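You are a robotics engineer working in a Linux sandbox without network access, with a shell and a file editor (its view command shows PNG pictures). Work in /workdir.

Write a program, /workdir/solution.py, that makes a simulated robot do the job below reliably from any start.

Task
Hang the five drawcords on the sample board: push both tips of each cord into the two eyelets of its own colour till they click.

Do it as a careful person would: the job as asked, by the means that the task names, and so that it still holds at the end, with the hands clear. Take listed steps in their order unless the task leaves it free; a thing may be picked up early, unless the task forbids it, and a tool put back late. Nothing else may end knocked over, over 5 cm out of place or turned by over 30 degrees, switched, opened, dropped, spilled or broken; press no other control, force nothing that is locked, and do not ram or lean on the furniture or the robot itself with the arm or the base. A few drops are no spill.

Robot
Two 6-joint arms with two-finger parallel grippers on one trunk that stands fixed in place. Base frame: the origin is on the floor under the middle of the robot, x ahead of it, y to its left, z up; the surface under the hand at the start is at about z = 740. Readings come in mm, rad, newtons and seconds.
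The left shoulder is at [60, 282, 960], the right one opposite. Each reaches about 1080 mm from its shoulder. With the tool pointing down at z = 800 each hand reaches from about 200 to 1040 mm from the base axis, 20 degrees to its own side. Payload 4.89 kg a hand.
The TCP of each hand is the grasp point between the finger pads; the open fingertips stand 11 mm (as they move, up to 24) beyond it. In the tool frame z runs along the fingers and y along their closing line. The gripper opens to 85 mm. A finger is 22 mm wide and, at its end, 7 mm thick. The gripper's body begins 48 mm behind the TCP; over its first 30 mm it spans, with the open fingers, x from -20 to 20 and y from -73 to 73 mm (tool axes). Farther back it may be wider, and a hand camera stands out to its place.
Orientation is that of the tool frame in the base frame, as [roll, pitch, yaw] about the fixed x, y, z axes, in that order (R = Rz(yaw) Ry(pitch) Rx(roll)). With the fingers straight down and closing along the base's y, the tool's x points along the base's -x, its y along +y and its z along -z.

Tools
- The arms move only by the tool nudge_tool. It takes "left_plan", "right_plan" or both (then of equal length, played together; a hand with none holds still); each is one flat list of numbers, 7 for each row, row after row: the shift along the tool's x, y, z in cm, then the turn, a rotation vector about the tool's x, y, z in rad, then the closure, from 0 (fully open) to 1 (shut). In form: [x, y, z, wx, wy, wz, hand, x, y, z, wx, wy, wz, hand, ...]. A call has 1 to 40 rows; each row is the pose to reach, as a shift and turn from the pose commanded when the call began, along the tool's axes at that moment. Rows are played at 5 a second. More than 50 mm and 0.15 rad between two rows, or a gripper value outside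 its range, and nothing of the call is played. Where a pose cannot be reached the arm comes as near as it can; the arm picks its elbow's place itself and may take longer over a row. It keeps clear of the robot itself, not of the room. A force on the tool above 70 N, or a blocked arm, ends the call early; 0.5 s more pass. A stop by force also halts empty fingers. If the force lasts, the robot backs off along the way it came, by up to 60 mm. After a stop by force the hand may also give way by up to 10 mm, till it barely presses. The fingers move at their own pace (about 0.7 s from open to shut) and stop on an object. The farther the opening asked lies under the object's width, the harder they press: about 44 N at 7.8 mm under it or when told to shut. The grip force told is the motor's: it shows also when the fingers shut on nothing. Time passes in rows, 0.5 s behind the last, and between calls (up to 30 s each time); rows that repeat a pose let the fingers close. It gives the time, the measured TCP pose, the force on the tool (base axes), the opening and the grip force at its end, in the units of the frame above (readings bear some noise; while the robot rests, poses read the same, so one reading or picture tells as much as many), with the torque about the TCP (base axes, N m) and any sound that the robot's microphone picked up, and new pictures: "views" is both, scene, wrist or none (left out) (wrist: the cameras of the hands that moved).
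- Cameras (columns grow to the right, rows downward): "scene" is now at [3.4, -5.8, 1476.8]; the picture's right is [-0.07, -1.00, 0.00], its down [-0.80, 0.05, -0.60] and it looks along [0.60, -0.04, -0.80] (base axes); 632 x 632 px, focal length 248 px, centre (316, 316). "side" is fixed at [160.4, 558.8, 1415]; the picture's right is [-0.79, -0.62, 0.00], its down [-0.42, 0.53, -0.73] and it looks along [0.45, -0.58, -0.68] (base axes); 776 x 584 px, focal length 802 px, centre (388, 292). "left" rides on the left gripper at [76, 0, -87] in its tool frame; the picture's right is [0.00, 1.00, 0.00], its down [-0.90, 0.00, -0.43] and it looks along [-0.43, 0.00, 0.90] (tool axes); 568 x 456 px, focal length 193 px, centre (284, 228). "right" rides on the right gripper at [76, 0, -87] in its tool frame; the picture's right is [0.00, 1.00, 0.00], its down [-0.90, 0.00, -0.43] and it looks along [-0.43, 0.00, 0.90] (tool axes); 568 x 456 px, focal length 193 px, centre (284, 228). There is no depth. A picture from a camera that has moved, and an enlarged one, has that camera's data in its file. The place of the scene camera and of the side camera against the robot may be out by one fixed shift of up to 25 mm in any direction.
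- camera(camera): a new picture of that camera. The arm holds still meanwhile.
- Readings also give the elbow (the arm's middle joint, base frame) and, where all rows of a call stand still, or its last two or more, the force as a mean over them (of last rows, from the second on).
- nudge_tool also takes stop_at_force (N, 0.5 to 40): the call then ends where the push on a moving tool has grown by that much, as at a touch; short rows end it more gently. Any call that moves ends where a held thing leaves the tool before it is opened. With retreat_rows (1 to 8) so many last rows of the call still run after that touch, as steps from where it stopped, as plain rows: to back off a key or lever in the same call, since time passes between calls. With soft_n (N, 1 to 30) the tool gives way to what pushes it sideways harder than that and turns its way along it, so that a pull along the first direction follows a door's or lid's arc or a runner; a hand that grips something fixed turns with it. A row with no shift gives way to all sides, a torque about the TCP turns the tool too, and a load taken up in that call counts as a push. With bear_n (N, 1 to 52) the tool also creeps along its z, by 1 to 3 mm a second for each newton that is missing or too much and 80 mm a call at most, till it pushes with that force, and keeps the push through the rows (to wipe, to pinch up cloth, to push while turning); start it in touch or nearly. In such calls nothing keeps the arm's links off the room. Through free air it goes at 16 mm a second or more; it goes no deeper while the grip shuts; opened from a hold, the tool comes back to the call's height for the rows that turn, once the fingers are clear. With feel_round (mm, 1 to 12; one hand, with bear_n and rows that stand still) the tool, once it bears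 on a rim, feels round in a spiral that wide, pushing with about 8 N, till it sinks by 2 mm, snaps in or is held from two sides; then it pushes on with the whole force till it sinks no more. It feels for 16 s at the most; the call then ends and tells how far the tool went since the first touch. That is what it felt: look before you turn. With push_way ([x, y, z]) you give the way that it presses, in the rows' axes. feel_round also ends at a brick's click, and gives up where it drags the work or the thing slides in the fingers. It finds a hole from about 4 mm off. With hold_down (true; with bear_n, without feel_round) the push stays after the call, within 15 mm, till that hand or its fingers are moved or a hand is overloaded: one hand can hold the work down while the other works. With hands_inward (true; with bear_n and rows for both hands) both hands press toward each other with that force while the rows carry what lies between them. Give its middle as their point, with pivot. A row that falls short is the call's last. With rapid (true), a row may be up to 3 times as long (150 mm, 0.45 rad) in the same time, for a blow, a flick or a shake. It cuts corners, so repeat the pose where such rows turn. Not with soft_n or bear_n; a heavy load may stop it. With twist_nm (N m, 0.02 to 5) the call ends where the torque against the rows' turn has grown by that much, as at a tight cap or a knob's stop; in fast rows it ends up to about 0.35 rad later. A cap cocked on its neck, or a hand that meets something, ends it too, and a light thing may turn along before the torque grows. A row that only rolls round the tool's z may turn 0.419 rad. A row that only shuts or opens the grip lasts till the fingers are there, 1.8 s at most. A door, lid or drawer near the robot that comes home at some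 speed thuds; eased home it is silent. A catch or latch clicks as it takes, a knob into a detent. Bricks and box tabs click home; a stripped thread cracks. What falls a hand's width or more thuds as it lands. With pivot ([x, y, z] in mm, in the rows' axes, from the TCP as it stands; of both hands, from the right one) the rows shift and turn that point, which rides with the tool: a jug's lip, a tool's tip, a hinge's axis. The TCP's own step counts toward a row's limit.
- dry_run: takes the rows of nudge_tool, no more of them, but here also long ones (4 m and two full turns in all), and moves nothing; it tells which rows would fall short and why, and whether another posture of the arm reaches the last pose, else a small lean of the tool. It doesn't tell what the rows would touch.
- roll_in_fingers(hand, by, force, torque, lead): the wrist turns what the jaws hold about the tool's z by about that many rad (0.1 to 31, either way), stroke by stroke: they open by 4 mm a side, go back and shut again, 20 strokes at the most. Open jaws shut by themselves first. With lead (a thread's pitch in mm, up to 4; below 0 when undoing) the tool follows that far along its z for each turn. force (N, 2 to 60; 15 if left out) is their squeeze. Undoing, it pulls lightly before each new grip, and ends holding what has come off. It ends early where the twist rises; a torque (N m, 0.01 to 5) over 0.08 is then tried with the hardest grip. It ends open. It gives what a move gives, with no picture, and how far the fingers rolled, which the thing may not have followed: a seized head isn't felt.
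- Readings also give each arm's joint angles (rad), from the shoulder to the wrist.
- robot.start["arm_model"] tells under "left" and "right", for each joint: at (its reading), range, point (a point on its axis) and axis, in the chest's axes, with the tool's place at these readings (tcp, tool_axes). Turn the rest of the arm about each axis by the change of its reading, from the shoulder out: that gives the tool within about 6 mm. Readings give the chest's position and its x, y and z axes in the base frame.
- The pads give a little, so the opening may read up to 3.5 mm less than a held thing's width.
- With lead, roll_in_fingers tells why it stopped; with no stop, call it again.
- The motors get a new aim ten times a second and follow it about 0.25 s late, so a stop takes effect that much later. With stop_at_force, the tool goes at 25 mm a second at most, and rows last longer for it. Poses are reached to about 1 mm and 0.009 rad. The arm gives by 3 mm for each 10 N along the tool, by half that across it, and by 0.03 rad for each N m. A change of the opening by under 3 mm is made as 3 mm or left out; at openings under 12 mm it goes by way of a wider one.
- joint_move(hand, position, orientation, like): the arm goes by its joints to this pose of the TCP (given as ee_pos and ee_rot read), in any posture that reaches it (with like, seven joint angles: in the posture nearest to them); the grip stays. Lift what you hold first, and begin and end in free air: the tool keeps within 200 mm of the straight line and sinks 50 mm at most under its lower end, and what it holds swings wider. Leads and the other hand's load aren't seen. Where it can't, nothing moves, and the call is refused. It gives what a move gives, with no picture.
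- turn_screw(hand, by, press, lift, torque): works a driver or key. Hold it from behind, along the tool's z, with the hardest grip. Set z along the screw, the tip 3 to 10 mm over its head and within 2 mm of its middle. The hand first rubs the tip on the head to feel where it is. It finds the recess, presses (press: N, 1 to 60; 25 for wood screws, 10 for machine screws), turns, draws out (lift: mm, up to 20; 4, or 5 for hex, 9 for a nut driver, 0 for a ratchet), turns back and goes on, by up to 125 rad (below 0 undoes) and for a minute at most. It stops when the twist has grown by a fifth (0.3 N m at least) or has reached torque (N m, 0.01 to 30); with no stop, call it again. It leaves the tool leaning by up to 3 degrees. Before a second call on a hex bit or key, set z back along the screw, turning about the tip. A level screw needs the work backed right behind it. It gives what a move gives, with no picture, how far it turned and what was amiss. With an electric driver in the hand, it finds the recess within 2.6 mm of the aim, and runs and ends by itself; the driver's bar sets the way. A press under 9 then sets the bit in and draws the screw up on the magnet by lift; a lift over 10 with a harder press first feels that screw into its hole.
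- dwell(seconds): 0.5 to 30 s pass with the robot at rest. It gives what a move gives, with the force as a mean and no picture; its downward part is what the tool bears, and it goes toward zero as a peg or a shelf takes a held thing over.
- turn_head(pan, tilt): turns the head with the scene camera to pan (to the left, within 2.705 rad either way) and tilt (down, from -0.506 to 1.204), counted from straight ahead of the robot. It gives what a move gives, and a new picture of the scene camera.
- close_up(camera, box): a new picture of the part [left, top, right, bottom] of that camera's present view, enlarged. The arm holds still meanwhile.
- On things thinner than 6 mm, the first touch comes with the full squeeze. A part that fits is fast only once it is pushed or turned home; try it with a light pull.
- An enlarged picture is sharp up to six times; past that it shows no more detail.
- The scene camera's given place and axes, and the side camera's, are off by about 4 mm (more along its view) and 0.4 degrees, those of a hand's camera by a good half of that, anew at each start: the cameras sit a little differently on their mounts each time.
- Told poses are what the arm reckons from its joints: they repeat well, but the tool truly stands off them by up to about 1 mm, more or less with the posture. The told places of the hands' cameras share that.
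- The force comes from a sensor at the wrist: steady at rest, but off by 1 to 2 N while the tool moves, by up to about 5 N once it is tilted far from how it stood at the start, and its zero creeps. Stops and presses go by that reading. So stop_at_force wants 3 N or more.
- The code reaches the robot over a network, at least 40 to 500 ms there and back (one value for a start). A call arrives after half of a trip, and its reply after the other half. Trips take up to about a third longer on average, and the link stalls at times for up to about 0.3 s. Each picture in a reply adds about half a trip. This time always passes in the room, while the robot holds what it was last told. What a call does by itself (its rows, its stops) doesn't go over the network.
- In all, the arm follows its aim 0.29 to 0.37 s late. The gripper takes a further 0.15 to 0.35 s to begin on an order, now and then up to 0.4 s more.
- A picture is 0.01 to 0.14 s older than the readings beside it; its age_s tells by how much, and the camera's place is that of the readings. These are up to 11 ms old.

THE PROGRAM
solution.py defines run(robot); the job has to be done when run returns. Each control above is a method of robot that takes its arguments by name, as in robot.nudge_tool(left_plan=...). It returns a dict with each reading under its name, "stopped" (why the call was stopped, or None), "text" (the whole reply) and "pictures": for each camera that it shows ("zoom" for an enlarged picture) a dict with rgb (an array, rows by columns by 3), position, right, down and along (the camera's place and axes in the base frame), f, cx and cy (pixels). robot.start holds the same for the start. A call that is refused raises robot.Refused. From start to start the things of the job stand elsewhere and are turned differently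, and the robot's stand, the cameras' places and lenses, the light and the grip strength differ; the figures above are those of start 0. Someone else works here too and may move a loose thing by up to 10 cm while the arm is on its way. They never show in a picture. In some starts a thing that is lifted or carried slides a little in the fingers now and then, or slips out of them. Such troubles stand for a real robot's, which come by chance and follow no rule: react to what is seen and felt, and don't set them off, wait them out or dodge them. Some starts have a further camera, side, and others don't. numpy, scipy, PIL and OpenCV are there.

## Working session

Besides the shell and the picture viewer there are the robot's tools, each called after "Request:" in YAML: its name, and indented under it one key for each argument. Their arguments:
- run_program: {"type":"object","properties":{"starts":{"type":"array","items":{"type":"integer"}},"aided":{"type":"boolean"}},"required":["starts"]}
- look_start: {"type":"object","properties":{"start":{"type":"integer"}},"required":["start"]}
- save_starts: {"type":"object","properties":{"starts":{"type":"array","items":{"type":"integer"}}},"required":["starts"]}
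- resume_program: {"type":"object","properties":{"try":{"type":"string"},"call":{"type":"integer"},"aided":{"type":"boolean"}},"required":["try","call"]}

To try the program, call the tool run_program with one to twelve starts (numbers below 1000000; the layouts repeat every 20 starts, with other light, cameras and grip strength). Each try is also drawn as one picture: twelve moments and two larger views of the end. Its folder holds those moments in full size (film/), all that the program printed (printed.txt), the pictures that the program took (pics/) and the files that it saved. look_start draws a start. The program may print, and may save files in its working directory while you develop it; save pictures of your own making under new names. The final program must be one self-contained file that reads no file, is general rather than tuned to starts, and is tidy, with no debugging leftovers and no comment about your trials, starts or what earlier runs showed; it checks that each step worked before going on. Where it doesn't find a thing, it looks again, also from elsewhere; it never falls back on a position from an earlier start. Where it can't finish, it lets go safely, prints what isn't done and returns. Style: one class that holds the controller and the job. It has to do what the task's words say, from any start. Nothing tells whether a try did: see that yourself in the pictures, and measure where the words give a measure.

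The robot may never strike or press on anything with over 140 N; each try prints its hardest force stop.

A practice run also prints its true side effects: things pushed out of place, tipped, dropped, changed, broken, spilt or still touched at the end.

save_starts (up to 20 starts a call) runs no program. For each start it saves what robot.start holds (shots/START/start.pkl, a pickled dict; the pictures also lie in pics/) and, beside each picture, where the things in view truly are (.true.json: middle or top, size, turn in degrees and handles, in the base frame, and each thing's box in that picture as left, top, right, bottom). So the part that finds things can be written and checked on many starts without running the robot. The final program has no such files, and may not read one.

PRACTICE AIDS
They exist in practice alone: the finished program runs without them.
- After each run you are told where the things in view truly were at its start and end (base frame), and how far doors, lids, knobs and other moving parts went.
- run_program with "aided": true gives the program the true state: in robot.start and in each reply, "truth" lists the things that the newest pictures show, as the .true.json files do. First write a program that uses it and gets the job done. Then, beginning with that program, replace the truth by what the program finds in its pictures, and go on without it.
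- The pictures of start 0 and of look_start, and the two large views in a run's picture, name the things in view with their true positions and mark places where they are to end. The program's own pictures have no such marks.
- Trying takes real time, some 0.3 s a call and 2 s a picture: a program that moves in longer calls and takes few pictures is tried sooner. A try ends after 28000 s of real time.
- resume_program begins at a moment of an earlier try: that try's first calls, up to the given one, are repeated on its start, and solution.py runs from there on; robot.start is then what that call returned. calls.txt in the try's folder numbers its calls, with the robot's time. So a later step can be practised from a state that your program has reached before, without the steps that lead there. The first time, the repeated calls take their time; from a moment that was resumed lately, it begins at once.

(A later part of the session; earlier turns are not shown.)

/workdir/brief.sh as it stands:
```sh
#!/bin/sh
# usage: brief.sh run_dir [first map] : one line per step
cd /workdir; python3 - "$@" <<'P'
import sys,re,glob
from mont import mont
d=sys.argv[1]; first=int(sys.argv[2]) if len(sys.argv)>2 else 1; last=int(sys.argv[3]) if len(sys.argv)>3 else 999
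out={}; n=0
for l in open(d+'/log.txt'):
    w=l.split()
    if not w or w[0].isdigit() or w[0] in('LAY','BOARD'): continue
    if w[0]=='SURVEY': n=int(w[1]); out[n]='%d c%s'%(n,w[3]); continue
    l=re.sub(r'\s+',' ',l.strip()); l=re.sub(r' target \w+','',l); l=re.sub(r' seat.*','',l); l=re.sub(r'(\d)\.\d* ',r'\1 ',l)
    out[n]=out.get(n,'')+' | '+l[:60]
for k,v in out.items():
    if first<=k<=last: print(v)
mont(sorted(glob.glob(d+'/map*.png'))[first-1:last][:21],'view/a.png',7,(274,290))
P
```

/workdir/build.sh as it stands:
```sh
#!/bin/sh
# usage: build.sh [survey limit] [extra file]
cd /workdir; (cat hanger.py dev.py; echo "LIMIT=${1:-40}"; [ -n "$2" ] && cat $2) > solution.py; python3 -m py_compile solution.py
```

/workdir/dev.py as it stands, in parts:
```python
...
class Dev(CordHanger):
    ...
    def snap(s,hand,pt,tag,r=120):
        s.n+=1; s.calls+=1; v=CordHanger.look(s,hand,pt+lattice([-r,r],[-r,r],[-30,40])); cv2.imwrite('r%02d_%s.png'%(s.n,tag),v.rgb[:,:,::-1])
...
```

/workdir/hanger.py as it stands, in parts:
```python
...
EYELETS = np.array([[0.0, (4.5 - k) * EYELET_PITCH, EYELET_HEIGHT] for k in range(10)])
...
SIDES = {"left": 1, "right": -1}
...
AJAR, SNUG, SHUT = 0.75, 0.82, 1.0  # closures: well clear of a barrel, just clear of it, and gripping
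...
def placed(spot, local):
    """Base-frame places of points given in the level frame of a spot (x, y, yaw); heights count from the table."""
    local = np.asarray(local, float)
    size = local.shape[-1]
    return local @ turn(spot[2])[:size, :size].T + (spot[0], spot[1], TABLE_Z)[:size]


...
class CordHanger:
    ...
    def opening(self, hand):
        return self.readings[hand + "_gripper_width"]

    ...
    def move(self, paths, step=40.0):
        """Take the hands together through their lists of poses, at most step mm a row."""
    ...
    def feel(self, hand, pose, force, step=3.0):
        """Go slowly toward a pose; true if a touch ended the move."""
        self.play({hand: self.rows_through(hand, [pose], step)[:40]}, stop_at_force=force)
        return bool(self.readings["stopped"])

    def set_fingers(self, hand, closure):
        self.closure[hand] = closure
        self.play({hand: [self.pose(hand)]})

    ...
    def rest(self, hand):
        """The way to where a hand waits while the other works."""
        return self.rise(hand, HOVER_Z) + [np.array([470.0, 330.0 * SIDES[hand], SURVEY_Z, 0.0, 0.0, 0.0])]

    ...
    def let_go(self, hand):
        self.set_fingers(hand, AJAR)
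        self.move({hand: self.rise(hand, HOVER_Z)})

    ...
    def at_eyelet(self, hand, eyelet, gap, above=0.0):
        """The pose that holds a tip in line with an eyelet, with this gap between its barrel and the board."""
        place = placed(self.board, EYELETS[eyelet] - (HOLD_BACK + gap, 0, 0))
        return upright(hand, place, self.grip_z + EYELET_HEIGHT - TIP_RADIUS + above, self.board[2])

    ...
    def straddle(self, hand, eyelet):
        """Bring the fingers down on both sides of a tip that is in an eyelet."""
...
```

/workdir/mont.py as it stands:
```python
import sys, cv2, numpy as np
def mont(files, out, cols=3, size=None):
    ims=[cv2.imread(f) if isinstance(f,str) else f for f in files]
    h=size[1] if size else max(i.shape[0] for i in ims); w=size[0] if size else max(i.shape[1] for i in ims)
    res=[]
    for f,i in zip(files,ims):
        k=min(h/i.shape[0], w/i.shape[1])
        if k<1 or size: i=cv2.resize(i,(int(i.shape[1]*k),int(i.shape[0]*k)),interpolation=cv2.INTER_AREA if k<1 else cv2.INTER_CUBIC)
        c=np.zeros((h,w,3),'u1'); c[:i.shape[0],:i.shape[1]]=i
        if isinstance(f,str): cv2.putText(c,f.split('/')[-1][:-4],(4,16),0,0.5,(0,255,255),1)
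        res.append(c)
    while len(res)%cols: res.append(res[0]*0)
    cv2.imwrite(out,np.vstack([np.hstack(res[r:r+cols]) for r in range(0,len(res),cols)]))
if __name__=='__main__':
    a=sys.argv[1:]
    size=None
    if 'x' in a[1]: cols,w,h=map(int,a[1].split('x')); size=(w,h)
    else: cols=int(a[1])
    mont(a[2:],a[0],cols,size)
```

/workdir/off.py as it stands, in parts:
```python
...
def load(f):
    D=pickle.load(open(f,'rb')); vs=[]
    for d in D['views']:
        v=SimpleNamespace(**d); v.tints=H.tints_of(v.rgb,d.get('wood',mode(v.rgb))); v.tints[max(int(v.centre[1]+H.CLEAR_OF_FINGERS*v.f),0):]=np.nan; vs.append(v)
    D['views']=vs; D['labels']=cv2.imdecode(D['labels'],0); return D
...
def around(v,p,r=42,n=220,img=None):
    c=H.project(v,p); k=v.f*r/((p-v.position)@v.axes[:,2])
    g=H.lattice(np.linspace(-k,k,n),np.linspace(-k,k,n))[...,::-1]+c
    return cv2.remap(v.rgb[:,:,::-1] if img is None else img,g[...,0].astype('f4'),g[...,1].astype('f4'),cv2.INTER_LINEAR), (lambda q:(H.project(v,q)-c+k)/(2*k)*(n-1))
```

```bash
cd /workdir && cp hanger.py hanger_v6.py && ./build.sh 45 && awk 'length>120' hanger.py
```

```text
    # Points on the barrel's axis and rim, on the cord, on the pin and beyond it; with the depths that count and weights.
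```

Request:
run_program:
  starts: [258,91,238,363,232,331,208,347]
  aided: true

```text
start 258: the program ran to its end; ended at 693 s after 340 calls; force stops 0; side effects: none; picture: runs/065_start258/film.png
truly, at the start (base frame, mm): red drawcord middle [591.0, -1.0, 743.0]; red cord tip middle [661.0, 54.0, 746.0], turned -66.0 degrees; red cord tip middle [678.0, 16.0, 746.0], turned -66.0 degrees; yellow drawcord middle [576.0, 149.0, 743.0]; yellow cord tip middle [662.0, 168.0, 746.0], turned -91.0 degrees; yellow cord tip middle [662.0, 127.0, 746.0], turned -91.0 degrees; blue drawcord middle [556.0, -127.0, 743.0]; blue cord tip middle [644.0, -116.0, 746.0], turned -96.0 degrees; blue cord tip middle [640.0, -158.0, 746.0], turned -96.0 degrees; white drawcord middle [628.0, -135.0, 751.0]; white cord tip middle [713.0, -108.0, 746.0], turned -88.0 degrees; white cord tip middle [714.0, -150.0, 746.0], turned -88.0 degrees; black drawcord middle [522.0, -226.0, 743.0]; black cord tip middle [610.0, -224.0, 746.0], turned -102.0 degrees; black cord tip middle [601.0, -265.0, 746.0], turned -102.0 degrees; spring rack middle [550.0, 297.0, 750.0], turned -90.0 degrees
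truly, at the end (base frame, mm): red drawcord middle [649.0, 103.0, 780.0]; red cord tip middle [734.0, 122.0, 792.0], turned -90.0 degrees; red cord tip middle [734.0, 82.0, 792.0], turned -90.0 degrees; yellow drawcord middle [649.0, 23.0, 781.0]; yellow cord tip middle [734.0, 42.0, 792.0], turned -90.0 degrees; yellow cord tip middle [734.0, 2.0, 792.0], turned -90.0 degrees; blue drawcord middle [649.0, -57.0, 779.0]; blue cord tip middle [734.0, -38.0, 792.0], turned -90.0 degrees; blue cord tip middle [734.0, -78.0, 792.0], turned -90.0 degrees; white drawcord middle [650.0, -146.0, 783.0]; white cord tip middle [734.0, -118.0, 792.0], turned -91.0 degrees; white cord tip middle [732.0, -158.0, 792.0], turned -90.0 degrees; black drawcord middle [649.0, -218.0, 779.0]; black cord tip middle [734.0, -198.0, 792.0], turned -90.0 degrees; black cord tip middle [734.0, -238.0, 792.0], turned -90.0 degrees; spring rack middle [550.0, 297.0, 750.0], turned -90.0 degrees
All five cords are hung.
surveys 17 clock 692.0

start 91: the program ran to its end; ended at 708 s after 379 calls; force stops 0; side effects: none; picture: runs/065_start91/film.png
truly, at the start (base frame, mm): red drawcord middle [622.0, 106.0, 743.0]; red cord tip middle [712.0, 94.0, 746.0], turned -121.0 degrees; red cord tip middle [691.0, 58.0, 746.0], turned -121.0 degrees; yellow drawcord middle [563.0, 161.0, 743.0]; yellow cord tip middle [650.0, 180.0, 746.0], turned -91.0 degrees; yellow cord tip middle [649.0, 138.0, 746.0], turned -91.0 degrees; blue drawcord middle [884.0, -64.0, 755.0]; blue cord tip middle [854.0, -70.0, 752.0], turned -69.0 degrees; white drawcord middle [630.0, -37.0, 743.0]; white cord tip middle [713.0, -69.0, 746.0], turned -125.0 degrees; white cord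 tip middle [689.0, -104.0, 746.0], turned -125.0 degrees; black drawcord middle [510.0, -155.0, 743.0]; black cord tip middle [599.0, -148.0, 746.0], turned -98.0 degrees; black cord tip middle [593.0, -189.0, 746.0], turned -98.0 degrees; spring rack middle [550.0, 347.0, 750.0], turned -90.0 degrees; large lock housing middle [735.0, 374.0, 766.0], turned -90.0 degrees
truly, at the end (base frame, mm): red drawcord middle [651.0, 139.0, 779.0]; red cord tip middle [734.0, 172.0, 792.0], turned -90.0 degrees; red cord tip middle [734.0, 132.0, 792.0], turned -90.0 degrees; yellow drawcord middle [649.0, 73.0, 780.0]; yellow cord tip middle [734.0, 92.0, 792.0], turned -90.0 degrees; yellow cord tip middle [734.0, 53.0, 792.0], turned -91.0 degrees; blue drawcord middle [717.0, -56.0, 766.0]; blue cord tip middle [731.0, 12.0, 792.0], turned -90.0 degrees; blue cord tip middle [733.0, -27.0, 792.0], turned -91.0 degrees; white drawcord middle [649.0, -86.0, 780.0]; white cord tip middle [734.0, -68.0, 792.0], turned -90.0 degrees; white cord tip middle [734.0, -108.0, 792.0], turned -90.0 degrees; black drawcord middle [649.0, -165.0, 780.0]; black cord tip middle [734.0, -148.0, 792.0], turned -90.0 degrees; black cord tip middle [734.0, -188.0, 792.0], turned -90.0 degrees; spring rack middle [550.0, 347.0, 750.0], turned -90.0 degrees
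Setback: the cord is caught on a finger
All five cords are hung.
surveys 18 clock 707.4

start 238: the program ran to its end; ended at 755 s after 325 calls; force stops 0; side effects: none; picture: runs/065_start238/film.png
truly, at the start (base frame, mm): red drawcord middle [591.0, -1.0, 743.0]; red cord tip middle [661.0, 54.0, 746.0], turned -66.0 degrees; red cord tip middle [678.0, 16.0, 746.0], turned -66.0 degrees; yellow drawcord middle [576.0, 149.0, 743.0]; yellow cord tip middle [662.0, 168.0, 746.0], turned -91.0 degrees; yellow cord tip middle [662.0, 127.0, 746.0], turned -91.0 degrees; blue drawcord middle [556.0, -127.0, 743.0]; blue cord tip middle [644.0, -116.0, 746.0], turned -96.0 degrees; blue cord tip middle [640.0, -158.0, 746.0], turned -96.0 degrees; white drawcord middle [628.0, -135.0, 751.0]; white cord tip middle [713.0, -108.0, 746.0], turned -88.0 degrees; white cord tip middle [714.0, -150.0, 746.0], turned -88.0 degrees; black drawcord middle [522.0, -226.0, 743.0]; black cord tip middle [610.0, -224.0, 746.0], turned -102.0 degrees; black cord tip middle [601.0, -265.0, 746.0], turned -102.0 degrees; large lock spring middle [550.0, 240.0, 763.0], turned -90.0 degrees
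truly, at the end (base frame, mm): red drawcord middle [649.0, 103.0, 780.0]; red cord tip middle [734.0, 122.0, 792.0], turned -90.0 degrees; red cord tip middle [734.0, 82.0, 792.0], turned -90.0 degrees; yellow drawcord middle [649.0, 22.0, 778.0]; yellow cord tip middle [734.0, 42.0, 792.0], turned -90.0 degrees; yellow cord tip middle [734.0, 2.0, 792.0], turned -90.0 degrees; blue drawcord middle [649.0, -55.0, 778.0]; blue cord tip middle [734.0, -38.0, 792.0], turned -90.0 degrees; blue cord tip middle [734.0, -77.0, 792.0], turned -91.0 degrees; white drawcord middle [650.0, -143.0, 783.0]; white cord tip middle [734.0, -118.0, 792.0], turned -90.0 degrees; white cord tip middle [733.0, -158.0, 792.0], turned -90.0 degrees; black drawcord middle [650.0, -215.0, 778.0]; black cord tip middle [734.0, -198.0, 792.0], turned -90.0 degrees; black cord tip middle [734.0, -238.0, 792.0], turned -90.0 degrees; large lock spring middle [550.0, 240.0, 763.0], turned -90.0 degrees
All five cords are hung.
surveys 17 clock 752.8

start 363: the program ran to its end; ended at 644 s after 311 calls; force stops 0; side effects: none; picture: runs/065_start363/film.png
truly, at the start (base frame, mm): red drawcord middle [558.0, 44.0, 743.0]; red cord tip middle [621.0, 106.0, 746.0], turned -59.0 degrees; red cord tip middle [642.0, 70.0, 746.0], turned -59.0 degrees; yellow drawcord middle [555.0, 236.0, 743.0]; yellow cord tip middle [644.0, 222.0, 746.0], turned -117.0 degrees; yellow cord tip middle [626.0, 185.0, 746.0], turned -116.0 degrees; blue drawcord middle [580.0, -129.0, 743.0]; blue cord tip middle [644.0, -67.0, 746.0], turned -60.0 degrees; blue cord tip middle [665.0, -103.0, 746.0], turned -60.0 degrees; white drawcord middle [496.0, -31.0, 743.0];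 white cord tip middle [580.0, -2.0, 746.0], turned -84.0 degrees; white cord tip middle [584.0, -44.0, 746.0], turned -84.0 degrees; black drawcord middle [560.0, -204.0, 743.0]; black cord tip middle [636.0, -157.0, 746.0], turned -72.0 degrees; black cord tip middle [649.0, -197.0, 746.0], turned -72.0 degrees; large lock housing middle [685.0, 374.0, 766.0], turned -90.0 degrees
truly, at the end (base frame, mm): red drawcord middle [599.0, 153.0, 780.0]; red cord tip middle [684.0, 172.0, 792.0], turned -90.0 degrees; red cord tip middle [684.0, 132.0, 792.0], turned -90.0 degrees; yellow drawcord middle [599.0, 67.0, 779.0]; yellow cord tip middle [684.0, 92.0, 792.0], turned -90.0 degrees; yellow cord tip middle [684.0, 52.0, 792.0], turned -89.0 degrees; blue drawcord middle [598.0, -6.0, 780.0]; blue cord tip middle [684.0, 12.0, 792.0], turned -90.0 degrees; blue cord tip middle [684.0, -27.0, 792.0], turned -91.0 degrees; white drawcord middle [602.0, -91.0, 774.0]; white cord tip middle [684.0, -67.0, 792.0], turned -91.0 degrees; white cord tip middle [684.0, -108.0, 792.0], turned -90.0 degrees; black drawcord middle [599.0, -166.0, 780.0]; black cord tip middle [684.0, -148.0, 792.0], turned -90.0 degrees; black cord tip middle [684.0, -188.0, 792.0], turned -89.0 degrees; large lock spring middle [495.0, 293.0, 763.0], turned -90.0 degrees
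All five cords are hung.
surveys 16 clock 642.8

start 232: the program ran to its end; ended at 540 s after 266 calls; force stops 0; side effects: none; picture: runs/065_start232/film.png
truly, at the start (base frame, mm): red drawcord middle [569.0, -3.0, 743.0]; red cord tip middle [647.0, 40.0, 746.0], turned -75.0 degrees; red cord tip middle [658.0, -1.0, 746.0], turned -75.0 degrees; yellow drawcord middle [609.0, 106.0, 743.0]; yellow cord tip middle [696.0, 120.0, 746.0], turned -94.0 degrees; yellow cord tip middle [693.0, 78.0, 746.0], turned -94.0 degrees; blue drawcord middle [607.0, -163.0, 745.0]; blue cord tip middle [691.0, -121.0, 746.0], turned -77.0 degrees; blue cord tip middle [695.0, -189.0, 752.0], turned -92.0 degrees; white drawcord middle [598.0, -66.0, 743.0]; white cord tip middle [682.0, -37.0, 746.0], turned -85.0 degrees; white cord tip middle [686.0, -79.0, 746.0], turned -85.0 degrees; black drawcord middle [633.0, -185.0, 743.0]; black cord tip middle [718.0, -210.0, 746.0], turned -120.0 degrees; black cord tip middle [696.0, -246.0, 746.0], turned -120.0 degrees; large lock spring middle [550.0, 240.0, 763.0], turned -90.0 degrees
truly, at the end (base frame, mm): red drawcord middle [648.0, 102.0, 780.0]; red cord tip middle [733.0, 122.0, 792.0], turned -90.0 degrees; red cord tip middle [734.0, 82.0, 792.0], turned -90.0 degrees; yellow drawcord middle [649.0, 23.0, 780.0]; yellow cord tip middle [734.0, 42.0, 792.0], turned -90.0 degrees; yellow cord tip middle [734.0, 2.0, 792.0], turned -90.0 degrees; blue drawcord middle [648.0, -57.0, 780.0]; blue cord tip middle [734.0, -38.0, 792.0], turned -90.0 degrees; blue cord tip middle [734.0, -78.0, 792.0], turned -90.0 degrees; white drawcord middle [649.0, -135.0, 779.0]; white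 cord tip middle [734.0, -118.0, 792.0], turned -90.0 degrees; white cord tip middle [734.0, -158.0, 792.0], turned -90.0 degrees; black drawcord middle [649.0, -214.0, 780.0]; black cord tip middle [734.0, -198.0, 792.0], turned -90.0 degrees; black cord tip middle [734.0, -238.0, 792.0], turned -90.0 degrees; large lock spring middle [550.0, 240.0, 763.0], turned -90.0 degrees
Setback: the fingers missed the black cord
All five cords are hung.
surveys 15 clock 538.3

start 331: the program ran to its end; ended at 856 s after 447 calls; force stops 0; side effects: none; picture: runs/065_start331/film.png
truly, at the start (base frame, mm): red drawcord middle [622.0, 106.0, 743.0]; red cord tip middle [712.0, 94.0, 746.0], turned -121.0 degrees; red cord tip middle [691.0, 58.0, 746.0], turned -121.0 degrees; yellow drawcord middle [563.0, 161.0, 743.0]; yellow cord tip middle [650.0, 180.0, 746.0], turned -91.0 degrees; yellow cord tip middle [649.0, 138.0, 746.0], turned -91.0 degrees; blue drawcord middle [884.0, -64.0, 755.0]; blue cord tip middle [838.0, -25.0, 746.0], turned -42.0 degrees; blue cord tip middle [854.0, -70.0, 752.0], turned -69.0 degrees; white drawcord middle [630.0, -37.0, 743.0]; white cord tip middle [713.0, -69.0, 746.0], turned -125.0 degrees; white cord tip middle [689.0, -104.0, 746.0], turned -125.0 degrees; black drawcord middle [510.0, -155.0, 743.0]; black cord tip middle [599.0, -148.0, 746.0], turned -98.0 degrees; black cord tip middle [593.0, -189.0, 746.0], turned -98.0 degrees; large lock housing middle [735.0, 374.0, 766.0], turned -90.0 degrees
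truly, at the end (base frame, mm): red drawcord middle [651.0, 139.0, 779.0]; red cord tip middle [734.0, 172.0, 792.0], turned -90.0 degrees; red cord tip middle [734.0, 132.0, 792.0], turned -90.0 degrees; yellow drawcord middle [649.0, 74.0, 779.0]; yellow cord tip middle [734.0, 92.0, 792.0], turned -90.0 degrees; yellow cord tip middle [734.0, 53.0, 792.0], turned -91.0 degrees; blue drawcord middle [672.0, -13.0, 771.0]; blue cord tip middle [734.0, 13.0, 792.0], turned -91.0 degrees; blue cord tip middle [734.0, -28.0, 792.0], turned 91.0 degrees; white drawcord middle [649.0, -86.0, 778.0]; white cord tip middle [734.0, -68.0, 792.0], turned -90.0 degrees; white cord tip middle [734.0, -108.0, 792.0], turned -90.0 degrees; black drawcord middle [649.0, -166.0, 780.0]; black cord tip middle [734.0, -148.0, 792.0], turned -90.0 degrees; black cord tip middle [734.0, -188.0, 792.0], turned -90.0 degrees; large lock spring middle [550.0, 290.0, 763.0], turned -90.0 degrees
Setback: the fingers did not come down on the table
Setback: the fingers did not come down on the table
All five cords are hung.
surveys 21 clock 855.0

start 208: the program ran to its end; ended at 592 s after 288 calls; force stops 0; side effects: none; picture: runs/065_start208/film.png
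truly, at the start (base frame, mm): red drawcord middle [535.0, 103.0, 743.0]; red cord tip middle [624.0, 106.0, 746.0], turned -102.0 degrees; red cord tip middle [615.0, 65.0, 746.0], turned -102.0 degrees; yellow drawcord middle [633.0, 278.0, 743.0]; yellow cord tip middle [723.0, 261.0, 746.0], turned -113.0 degrees; yellow cord tip middle [702.0, 226.0, 746.0], turned -112.0 degrees; blue drawcord middle [472.0, -82.0, 743.0]; blue cord tip middle [559.0, -65.0, 746.0], turned -93.0 degrees; blue cord tip middle [557.0, -107.0, 746.0], turned -93.0 degrees; white drawcord middle [543.0, 10.0, 743.0]; white cord tip middle [631.0, 14.0, 746.0], turned -101.0 degrees; white cord tip middle [623.0, -27.0, 746.0], turned -101.0 degrees; black drawcord middle [447.0, -171.0, 743.0]; black cord tip middle [533.0, -146.0, 746.0], turned -87.0 degrees; black cord tip middle [535.0, -188.0, 746.0], turned -87.0 degrees; large lock spring middle [500.0, 290.0, 763.0], turned -90.0 degrees
truly, at the end (base frame, mm): red drawcord middle [599.0, 153.0, 780.0]; red cord tip middle [684.0, 172.0, 792.0], turned -90.0 degrees; red cord tip middle [684.0, 132.0, 792.0], turned -90.0 degrees; yellow drawcord middle [599.0, 73.0, 780.0]; yellow cord tip middle [684.0, 92.0, 792.0], turned -90.0 degrees; yellow cord tip middle [684.0, 52.0, 792.0], turned -90.0 degrees; blue drawcord middle [599.0, -6.0, 779.0]; blue cord tip middle [684.0, 12.0, 792.0], turned -90.0 degrees; blue cord tip middle [684.0, -28.0, 792.0], turned -90.0 degrees; white drawcord middle [599.0, -86.0, 779.0]; white cord tip middle [684.0, -68.0, 792.0], turned -90.0 degrees; white cord tip middle [684.0, -108.0, 792.0], turned -90.0 degrees; black drawcord middle [599.0, -167.0, 781.0]; black cord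 tip middle [684.0, -148.0, 792.0], turned -90.0 degrees; black cord tip middle [684.0, -188.0, 792.0], turned -90.0 degrees; large lock spring middle [500.0, 290.0, 763.0], turned -90.0 degrees
All five cords are hung.
surveys 16 clock 591.3

start 347: the program ran to its end; ended at 972 s after 439 calls; force stops 0; side effects: none; picture: runs/065_start347/film.png
truly, at the start (base frame, mm): red drawcord middle [482.0, 103.0, 745.0]; red cord tip middle [568.0, 105.0, 746.0], turned -105.0 degrees; red cord tip middle [564.0, 64.0, 746.0], turned -102.0 degrees; yellow drawcord middle [481.0, 161.0, 745.0]; yellow cord tip middle [566.0, 182.0, 746.0], turned -90.0 degrees; yellow cord tip middle [567.0, 151.0, 746.0], turned -83.0 degrees; blue drawcord middle [511.0, -57.0, 743.0]; blue cord tip middle [598.0, -74.0, 746.0], turned -115.0 degrees; blue cord tip middle [580.0, -112.0, 746.0], turned -115.0 degrees; white drawcord middle [550.0, 77.0, 744.0]; white cord tip middle [641.0, 74.0, 746.0], turned -112.0 degrees; white cord tip middle [625.0, 35.0, 746.0], turned -112.0 degrees; black drawcord middle [531.0, -226.0, 743.0]; black cord tip middle [617.0, -204.0, 746.0], turned -89.0 degrees; black cord tip middle [617.0, -246.0, 746.0], turned -89.0 degrees; large lock housing middle [685.0, 374.0, 766.0], turned -90.0 degrees
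truly, at the end (base frame, mm): red drawcord middle [600.0, 149.0, 777.0]; red cord tip middle [684.0, 173.0, 792.0], turned -91.0 degrees; red cord tip middle [683.0, 132.0, 792.0], turned -90.0 degrees; yellow drawcord middle [599.0, 72.0, 780.0]; yellow cord tip middle [684.0, 92.0, 792.0], turned -90.0 degrees; yellow cord tip middle [684.0, 52.0, 792.0], turned -89.0 degrees; blue drawcord middle [599.0, -6.0, 780.0]; blue cord tip middle [684.0, 12.0, 792.0], turned -90.0 degrees; blue cord tip middle [684.0, -28.0, 792.0], turned -89.0 degrees; white drawcord middle [600.0, -98.0, 779.0]; white cord tip middle [684.0, -68.0, 792.0], turned -90.0 degrees; white cord tip middle [684.0, -108.0, 792.0], turned -90.0 degrees; black drawcord middle [599.0, -166.0, 778.0]; black cord tip middle [684.0, -148.0, 792.0], turned -90.0 degrees; black cord tip middle [684.0, -188.0, 792.0], turned -90.0 degrees; large lock spring middle [500.0, 290.0, 763.0], turned -90.0 degrees
Setback: the hand has no room at the red cord's tip
Setback: the hand has no room at the red cord's tip
Setback: the tip did not click into its eyelet
All five cords are hung.
surveys 22 clock 970.5
```

```bash
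cd /workdir; ./brief.sh runs/065_start91 9 14 | cut -c1-230; echo; ./brief.sh runs/065_start258 12 17| cut -c1-230; echo; ./brief.sh runs/065_start331 8 17| cut -c1-230; echo; ./brief.sh runs/065_start347 1 12| cut -c1-230; grep -h COMB runs/065*/log.txt | wc -l; cat zoomboard.py
```

```text
9 c188 | PICK right blue [830 -30 0.84] tip | SIGHT yaw 48 h 6 tilt 2 | PLUG right 4 True t 4.1
10 c212 | FREE blue 4 [-72 -64.] -7 | COMB right 4 | UNFOLD False | end [-310 -139.]
11 c235 | FREE blue 4 [-109 -66.] 134 | FREE blue 4 [-78 -69.] -5 | PICK right blue [644 -57 -0 ] tip | SIGHT yaw -5 h 12 tilt 23 | PLUG right 5 True t 3.9 | UNFOLD False | SETBACK the cord is caught on a finger
12 c271 | PICK right black [ 425 -285 1.57] pinch
13 c289 | PICK left white [367 45 -0.] pinch
14 c307 | PICK right white [ 446 -131 -2.26] tip | PLUG right 6 True t 4.3

12 c224 | FREE white 6 [-11 -71.] -19 | COMB right 6 | UNFOLD True | end [-222 -96.]
13 c253 | FREE white 6 [-247 -139.] -138 | PICK right white [ 503 -249 0 ] tip | SIGHT yaw -136 h 6 tilt 8 | PLUG right 7 True t 6.2 | UNFOLD True
14 c284 | PICK right black [315 -88 -0.87] pinch
15 c304 | PICK right black [ 405 -303 1.75] tip | PLUG right 8 True t 3.9
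16 c323 | FREE black 8 [-217 -112.] -118 | PICK right black [ 531 -297 -2.06] tip | PLUG right 9 True t 3.9
17 c340

8 c165 | PICK right black [ 458 -144 1.22] pinch
9 c186 | PICK right blue [834 -30 0.85] tip | SIGHT yaw 48 h 6 tilt 1 | PLUG right 4 True t 4.1
10 c210 | FREE blue 4 [-102 -60.] 132 | FREE blue 4 [-71 -65.] -8 | COMB right 4 | UNFOLD True | end [-214 -91.]
11 c243 | PICK right blue [489 -90 -0 ] tip | SIGHT yaw -63 h 10 tilt 31 | SETBACK the fingers did not come down on the table
12 c261 | FREE blue 4 [-259 -102.] -149 | PICK right blue [490 -90 -0 ] tip | SIGHT yaw -61 h 10 tilt 32 | SETBACK the fingers did not come down on the table
13 c279 | FREE blue 4 [-258 -102.] -149 | COMB right 4 | UNFOLD True | end [-312 -139.]
14 c307 | FREE blue 4 [-268 -112.] -128 | PICK right blue [479 -88 -0 ] tip | SIGHT yaw -103 h 7 tilt 22 | PLUG right 5 True t 4.3 | UNFOLD True
15 c338 | PICK right black [ 428 -287 1.57] pinch
16 c357 | PICK left white [319 192 1.97] tip | PLUG left 6 True t 4.0
17 c376 | FREE white 6 [-208 -119.] -111 | PICK right white [ 538 -171 -1.94] tip | PLUG right 7 True t 4.0

1 c14 | PICK left yellow [426 152 -1.22] pinch
2 c32 | PICK left white [499 95 0.87] pinch
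3 c50 | PICK left red [557 110 -0.22] tip | PLUG left 0 True t 4.3
4 c69 | FREE red 0 [-41 -99.] -42 | PICK right yellow [ 320 -141 -0.] pinch
5 c87 | FREE red 0 [ -40 -100.] -41 | PICK left white [318 205 -0.17] pinch
6 c105 | FREE red 0 [ -40 -100.] -42 | COMB left 0 | UNFOLD True | end [-311 -139.]
7 c130 | FREE red 0 [ -11 -110.] -28 | PICK left red [665 68 -0 ] tip | SIGHT yaw 150 h 4 tilt 3 | SETBACK the hand has no room at the red cord's tip
8 c145 | FREE red 0 [ -11 -110.] -28 | PICK left red [665 68 -0 ] tip | SIGHT yaw 151 h 4 tilt 4 | SETBACK the hand has no room at the red cord's tip
9 c160 | FREE red 0 [ -12 -110.] -27 | COMB left 0 | UNFOLD True | end [-220 -95.]
10 c188 | FREE red 0 [-256 -142.] -131 | PICK left red [444 40 -0 ] tip | SIGHT yaw -133 h 6 tilt 4 | PLUG left 1 False t 36.8 | SETBACK the tip did not click into its eyelet
11 c224 | FREE red 0 [-249 -138.] -130 | PICK left red [450 44 -0 ] tip | SIGHT yaw -130 h 6 tilt 3 | PLUG left 1 True t 15.0 | UNFOLD True
12 c259 | PICK right blue [455 -47 1.22] pinch
8
import sys
from off import *
# usage: zoomboard.py eyelet r surveyNN.pkl...
k=int(sys.argv[1]); r=int(sys.argv[2]); ims=[]
for i,f in enumerate(sys.argv[3:]):
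    D=load(f); v=D['views'][2 if k<5 else 3]
    im,_=around(v,H.placed(D['board'],H.EYELETS[k]-(r*0.7,0,25)),r=r,n=460)
    cv2.imwrite('/tmp/z%02d.png'%i,im); ims.append('/tmp/z%02d.png'%i)
mont(ims,'view/b.png',4,(460,460))
```

```bash
cd /workdir && python3 - <<'E'
from off import *
ims=[]
for r,k in (('91',4),('258',6),('238',6),('331',4),('347',6),('363',6)):
    f=sorted(glob.glob(f'runs/065_start{r}/survey*.pkl'))[-1]; D=load(f)
    v=D['views'][3]; p=H.placed(D['board'],H.EYELETS[k]+(-70,-30,-20))
    ims.append(around(v,p,r=120,n=560)[0][::-1,::-1].copy())
mont(ims,'view/b.png',3,(560,560))
E
```

```text
(no output)
```

View /workdir/view/b.png

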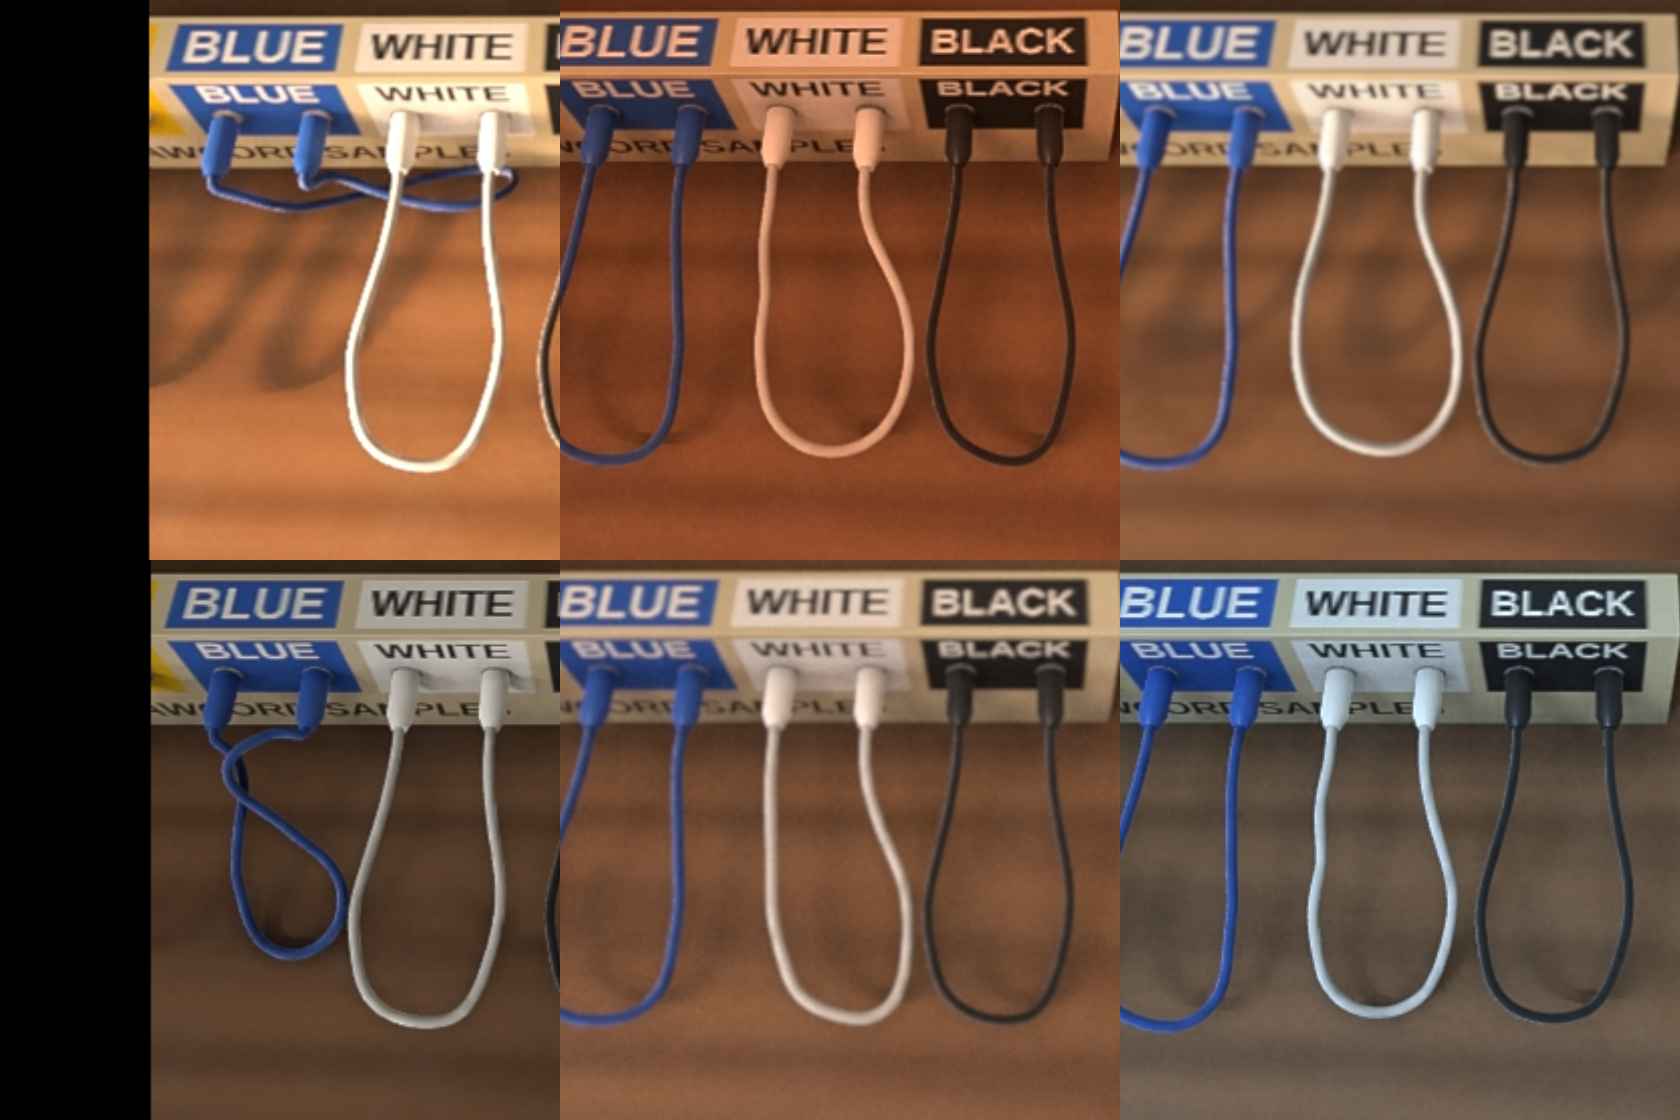

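```bash
cd /workdir && cat exp6.py; tail -3 runs/065_start91/calls.txt | cut -c1-150; tail -2 runs/065_start258/calls.txt | cut -c1-150; grep -A32 "SURVEY 13 " runs/065_start258/log.txt | tail -24 | cut -c1-230; grep -A38 "SURVEY 11 " runs/065_start91/log.txt | tail -24 | cut -c1-230
```

```text
def bare(robot):
    global LOG
    LOG=open('log.txt','w')
    pics={h:robot.camera(camera=h)['pictures'][h] for h in SIDES}
    st=dict(robot.dwell(seconds=0.5)); st['pictures']=pics
    class R:
        start=st
        def __getattr__(s,k): return getattr(robot,k)
    s=Dev(R()); s.closure={h:1-s.opening(h)/85.3 for h in SIDES}
    return s
def run(robot):
    s=bare(robot); p=s.pose('right')
    def shots(tag):
        p=s.pose('right')
        s.n+=1
        v=CordHanger.look(s,'right',p[:3]+lattice([-40,40],[-70,70],[-40,70]),with_fingers=True); cv2.imwrite('r%02d_%sR.png'%(s.n,tag),v.rgb[:,:,::-1])
    shots('0'); s.board=np.array([690.,-7.,0.]); s.withdraw('right',45.)
    shots('a')
    s.move({'left':s.rest('left')})
    s.move({'right':[s.pose('right')+(-60,0,60,0,0,0)]}); shots('b')
    return
    s.set_fingers('right',0.0); shots('b')
377 707.4 s nudge_tool
378 707.6 s close_up
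379 708.0 s close_up
339 692.2 s close_up
340 692.7 s close_up
    260 531.9 r 20 [ 502.   -248.4   880.     -2.38    0.01    0.  ] err [-0.1  -0.25  0.  ] F [0.5, 0.4, -0.1] w 21.6   
  SIGHT yaw -136 h 6.6 tilt 8
    261 533.6 r 4 [ 503.5  -246.8   784.3    -2.38   -0.07   -0.  ] err [-0.33 -0.29 -0.3 ] F [0.5, 0.2, 0.1] w 21.6   
    262 536.2 r 9 [ 502.9  -246.8   764.6    -2.38   -0.07   -0.  ] err [0.26 0.83 5.95] F [0.3, 0.3, 0.9] w 21.6 {'stop_at_force': 4.0}  9 (right hand): the force on the tool changed by as muc 
    263 537.2 r 1 [ 503.3  -247.8   765.6    -2.39   -0.06    0.01] err [ 0.34 -0.47 -0.02] F [0.3, 0.3, -0.1] w 21.6   
    264 538.8 r 1 [ 503.3  -247.8   765.6    -2.39   -0.06    0.01] err [0. 0. 0.] F [0.3, 0.4, -0.1] w 11.6   
    265 544.2 r 23 [ 698.1  -159.    811.5     0.     -0.      0.01] err [-0.85  0.36  0.48] F [0.3, 0.2, -0.3] w 11.6   
    266 545.5 r 2 [ 707.1  -159.3   811.5     0.      0.08   -0.  ] err [-0.37  0.05  0.54] F [0.0, -0.1, -0.5] w 11.6   
    267 548.2 r 18 [ 726.5  -158.3   811.1     0.01    0.08    0.  ] err [-33.97   0.99   0.14] F [4.3, 1.8, -1.0] w 11.6 {'stop_at_force': 22.0}  10 (right hand): the force on the tool changed by as mu 
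    268 550.4 r 12 [ 726.8  -158.1   811.1    -0.      0.08    0.  ] err [-33.67   1.19   0.14] F [-4.4, 2.2, 0.8] w 11.6 {'stop_at_force': 40.0}  7 (right hand): the force on the tool changed by as muc ['heard: snap']
  PLUG right 7 True t 6.2 seat [-0.15  1.23  0.08 -0.    0.08  0.  ]
    269 552.4 r 1 [ 726.7  -158.1   811.     -0.      0.08    0.  ] err [-0.1  0.  -0.1] F [-0.1, 0.2, -0.2] w 44.5   
    270 554.1 r 4 [ 725.8  -160.9   799.2    -0.     -0.01   -0.  ] err [ 0.85 -1.57  0.18] F [0.1, 0.3, 0.0] w 44.5 {'stop_at_force': 10.0}  
    271 555.6 r 3 [ 715.  -159.3  798.9    0.     0.     0. ] err [ 0.05  0.04 -0.3 ] F [0.7, -0.8, -0.4] w 44.5 {'stop_at_force': 12.0}  
    272 559.1 r 13 [ 671.6 -159.6  772.1   -0.    -0.     0. ] err [-0.35 -0.22  0.08] F [0.5, 0.4, -0.2] w 44.5 {'stop_at_force': 12.0}  
    273 561.5 r 8 [ 642.6  -159.2   772.3     0.      0.     -0.01] err [0.65 0.22 0.28] F [0.3, 0.3, 0.0] w 44.5 {'stop_at_force': 12.0}  
    274 563.6 r 1 [ 642.5 -159.3  772.1    0.     0.    -0. ] err [-0.1 -0.1 -0.2] F [-0.3, 0.0, -0.3] w 3.6   
    275 565.8 r 6 [ 643.3 -159.7  795.4    0.     0.    -0. ] err [ 1.35 -0.28 -4.62] F [4.2, 0.3, -1.5] w 3.6 {'stop_at_force': 5.0}  6 (right hand): the force on the tool changed by as muc 
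  UNFOLD True 
    276 568.3 r 1 [ 643.8  -159.9   795.5     0.      0.     -0.01] err [ 0.5 -0.2  0.1] F [0.3, 0.4, 0.0] w 43.9   
    277 570.4 r 6 [ 694.9  -159.3   800.7     0.      0.     -0.01] err [-2.05  0.41 -0.8 ] F [0.1, 0.2, 0.1] w 43.9   
    278 576.8 r 28 [ 696.8  -159.9   940.8     0.      0.      0.01] err [-0.15 -0.19  0.8 ] F [0.3, 0.4, -0.4] w 43.9 {'stop_at_force': 4.0}  
    279 580.0 l 7 [ 600.1   111.4  1120.2    -0.      0.25    0.  ] err [-0.57  0.86  0.2 ] F [-0.1, -0.5, -1.3] w 21.2   
    279 580.0 r 7 [ 600.1  -228.4  1119.9     0.      0.24    0.  ] err [-0.93  1.06 -0.1 ] F [0.1, -0.1, 0.0] w 43.9   
    246 444.5 r 1 [638.   -59.   767.1   -0.09  -0.32   0.  ] err [0. 0. 0.] F [0.9, -0.6, 0.5] w 11.6   
    247 446.9 r 8 [696.7 -27.6 807.7  -0.    0.   -0. ] err [ 0.26 -0.3  -0.32] F [-0.6, 0.1, -0.2] w 11.6   
    248 448.2 r 2 [704.4  -26.6  808.5   -0.01   0.08  -0.  ] err [-0.32  0.72  0.53] F [-1.0, -0.2, -0.9] w 11.6   
    249 450.8 r 18 [723.5  -26.8  807.4   -0.01   0.08  -0.  ] err [-34.22   0.63  -0.57] F [6.8, 0.2, -2.7] w 11.9 {'stop_at_force': 22.0}  10 (right hand): the force on the tool changed by as mu ['heard: snap']
  PLUG right 5 True t 3.9 seat [-0.94  0.56 -0.62 -0.    0.08 -0.  ]
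    250 452.9 r 1 [723.5  -27.1  807.4   -0.01   0.08  -0.  ] err [ 0.  -0.3  0. ] F [-0.9, -2.0, -0.4] w 44.0   
    251 454.3 r 3 [719.9  -27.9  798.1    0.    -0.     0.01] err [-2.54 -0.54  2.08] F [-0.5, -2.7, 2.5] w 44.0 {'stop_at_force': 10.0}  
    252 455.5 r 2 [715.4  -28.   797.5   -0.01  -0.     0.  ] err [ 2.96 -0.67 -0.6 ] F [7.0, -4.1, 1.3] w 43.5 {'stop_at_force': 12.0}  
    253 459.2 r 14 [666.5  -26.9  768.8    0.01   0.    -0.01] err [-2.94  0.34 -0.22] F [-0.1, -0.1, -0.4] w 44.3 {'stop_at_force': 12.0}  
    254 461.4 r 7 [638.8  -27.3  768.5    0.01   0.     0.  ] err [-0.64 -0.12 -0.52] F [0.0, -0.2, -0.5] w 44.3 {'stop_at_force': 12.0}  
    255 463.7 r 1 [638.9  -27.3  768.7    0.01   0.     0.  ] err [0.1 0.  0.2] F [0.1, 0.1, -0.4] w 0.0   
  UNFOLD False 
    256 465.8 r 1 [638.9  -27.3  768.7    0.01   0.     0.  ] err [0. 0. 0.] F [-0.1, -0.3, -0.4] w 44.0   
    257 467.8 r 6 [694.3  -27.3  774.1    0.01   0.01   0.  ] err [-0.14 -0.31 -0.6 ] F [-2.9, -1.7, -0.9] w 43.5   
    258 470.8 r 34 [693.8 -27.  819.2  -0.   -0.   -0. ] err [  -0.64   -0.01 -120.8 ] F [-0.1, -0.6, 0.1] w 44.0 {'stop_at_force': 4.0}  12 (right hand): the force on the tool changed by as mu 
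    259 472.7 r 5 [695.7  -27.3  774.5    0.01   0.     0.  ] err [ 0.61 -0.31 -0.2 ] F [-1.6, -0.9, 1.2] w 44.0   
    260 474.1 r 34 [695.3  -27.6  779.6    0.01   0.01   0.  ] err [   0.21   -0.61 -160.4 ] F [-1.3, -2.2, -1.4] w 43.5 {'stop_at_force': 4.0}  4 (right hand): the force on the tool changed by as muc 
    261 475.2 r 1 [695.5  -26.3  775.5    0.01   0.     0.  ] err [0.41 0.69 0.8 ] F [-1.2, -1.2, 0.9] w 44.0   
    262 476.7 r 33 [695.   -27.6  780.7    0.01   0.01  -0.  ] err [  -0.09   -0.61 -159.3 ] F [-1.3, -2.2, -2.2] w 43.5 {'stop_at_force': 4.0}  4 (right hand): the force on the tool changed by as muc 
  SETBACK the cord is caught on a finger
    263 477.7 l 1 [ 470.    329.9  1119.9     0.      0.01   -0.  ] err [ 0.1  0.1 -0.1] F [0.0, -1.6, 0.5] w 21.3   
    264 479.2 r 1 [695.2  -25.8  781.1    0.01   0.     0.  ] err [-0.1  0.6  0.7] F [-0.6, -0.6, -0.1] w 21.6   
    265 480.8 r 4 [695.2  -26.2  879.7    0.01  -0.     0.  ] err [ 0.  -0.4 -0.3] F [-0.5, -0.4, -0.8] w 21.6   
    266 483.2 l 8 [ 598.8   162.6  1119.1     0.      0.25    0.  ] err [-0.05 -0.31 -0.9 ] F [-0.4, -0.7, 1.1] w 21.3   
```

```bash
cd /workdir && cat > exp7.py <<'E'
def bare(robot):
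    global LOG
    LOG=open('log.txt','w')
    pics={h:robot.camera(camera=h)['pictures'][h] for h in SIDES}
    st=dict(robot.dwell(seconds=0.5)); st['pictures']=pics
    class R:
        start=st
        def __getattr__(s,k): return getattr(robot,k)
    s=Dev(R()); s.closure={h:1-s.opening(h)/85.3 for h in SIDES}
    return s
def run(robot):
    s=bare(robot); s.board=np.array(BOARD); k=EYE; h='right'
    def truth(tag):
        s.n+=1
        r=robot.camera(camera=h); 
        for t in r['truth']:
            if 'tip' in t['name'] and COL in t['name']: print(tag,{a:b for a,b in t.items() if a!='box'})
    truth('before')
    s.closure[h]=AJAR
    s.move({'left':s.rest('left'),h:[s.at_eyelet(h,k,1.0,150.)]})
    s.snap(h,placed(s.board,EYELETS[k]),'a',40)
    s.straddle(h,k); s.set_fingers(h,SHUT)
    s.feel(h,s.at_eyelet(h,k,-20.0),22.0); print(s.readings['text'][-200:] if s.snapped else 'no snap')
    s.let_go(h); s.move({h:[s.at_eyelet(h,k,1.0,150.)]}); truth('after')
    s.snap(h,placed(s.board,EYELETS[k]),'b',40)
    robot.dwell(seconds=20); truth('later')
E
grep BOARD runs/065_start91/log.txt runs/065_start258/log.txt | cut -c1-100; (cat exp7.py; echo "BOARD=[738.5,-7.3,0.0]; EYE=4; COL='blue'") > /tmp/e.py; ./build.sh 45 /tmp/e.py
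```

```text
runs/065_start91/log.txt:BOARD [738.49  -7.39  -0.  ] [0, 1, 2, 3, 4] {'left': array([ 2.36,  0.27, 
runs/065_start258/log.txt:BOARD [740.85 -59.31   0.  ] [0, 1, 2, 3, 4] {'left': array([-2.05, -0.85,
```

Request:
resume_program:
  try: "065_start91"
  call: 379
  aided: true

```text
start 91: the program ran to its end; ended at 748 s after 17 calls; force stops 0; side effects: none; picture: runs/066_start91/film.png
truly, at the start (base frame, mm): red drawcord middle [622.0, 106.0, 743.0]; red cord tip middle [712.0, 94.0, 746.0], turned -121.0 degrees; red cord tip middle [691.0, 58.0, 746.0], turned -121.0 degrees; yellow drawcord middle [563.0, 161.0, 743.0]; yellow cord tip middle [650.0, 180.0, 746.0], turned -91.0 degrees; yellow cord tip middle [649.0, 138.0, 746.0], turned -91.0 degrees; blue drawcord middle [884.0, -64.0, 755.0]; blue cord tip middle [854.0, -70.0, 752.0], turned -69.0 degrees; white drawcord middle [630.0, -37.0, 743.0]; white cord tip middle [713.0, -69.0, 746.0], turned -125.0 degrees; white cord tip middle [689.0, -104.0, 746.0], turned -125.0 degrees; black drawcord middle [510.0, -155.0, 743.0]; black cord tip middle [599.0, -148.0, 746.0], turned -98.0 degrees; black cord tip middle [593.0, -189.0, 746.0], turned -98.0 degrees; spring rack middle [550.0, 347.0, 750.0], turned -90.0 degrees; large lock housing middle [735.0, 374.0, 766.0], turned -90.0 degrees
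truly, at the end (base frame, mm): red drawcord middle [651.0, 139.0, 779.0]; red cord tip middle [734.0, 172.0, 792.0], turned -90.0 degrees; red cord tip middle [734.0, 132.0, 792.0], turned -90.0 degrees; yellow drawcord middle [649.0, 73.0, 780.0]; yellow cord tip middle [734.0, 92.0, 792.0], turned -90.0 degrees; yellow cord tip middle [734.0, 53.0, 792.0], turned -91.0 degrees; blue drawcord middle [717.0, -56.0, 765.0]; blue cord tip middle [734.0, 12.0, 792.0], turned -90.0 degrees; blue cord tip middle [733.0, -27.0, 792.0], turned -91.0 degrees; white drawcord middle [649.0, -86.0, 780.0]; white cord tip middle [734.0, -68.0, 792.0], turned -90.0 degrees; white cord tip middle [734.0, -108.0, 792.0], turned -90.0 degrees; black drawcord middle [649.0, -165.0, 780.0]; black cord tip middle [734.0, -148.0, 792.0], turned -90.0 degrees; black cord tip middle [734.0, -188.0, 792.0], turned -90.0 degrees; large lock spring middle [550.0, 328.0, 763.0], turned -90.0 degrees
before {'name': 'blue cord tip', 'centre': [731.0, 12.0, 792.0], 'size': [12.0, 12.0, 42.0], 'yaw': -90.0, 'tilt': 90, 'foot_top_z': [786.0, 799.0]}
before {'name': 'blue cord tip', 'centre': [733.0, -27.0, 792.0], 'size': [12.0, 12.0, 42.0], 'yaw': -91.0, 'tilt': 90, 'foot_top_z': [786.0, 798.0]}
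no snap
after {'name': 'blue cord tip', 'centre': [734.0, 12.0, 792.0], 'size': [12.0, 12.0, 42.0], 'yaw': -90.0, 'tilt': 91, 'foot_top_z': [785.0, 798.0]}
after {'name': 'blue cord tip', 'centre': [733.0, -27.0, 792.0], 'size': [12.0, 12.0, 42.0], 'yaw': -91.0, 'tilt': 90, 'foot_top_z': [786.0, 798.0]}
later {'name': 'blue cord tip', 'centre': [734.0, 12.0, 792.0], 'size': [12.0, 12.0, 42.0], 'yaw': -90.0, 'tilt': 91, 'foot_top_z': [785.0, 798.0]}
later {'name': 'blue cord tip', 'centre': [733.0, -27.0, 792.0], 'size': [12.0, 12.0, 42.0], 'yaw': -91.0, 'tilt': 90, 'foot_top_z': [786.0, 798.0]}
```

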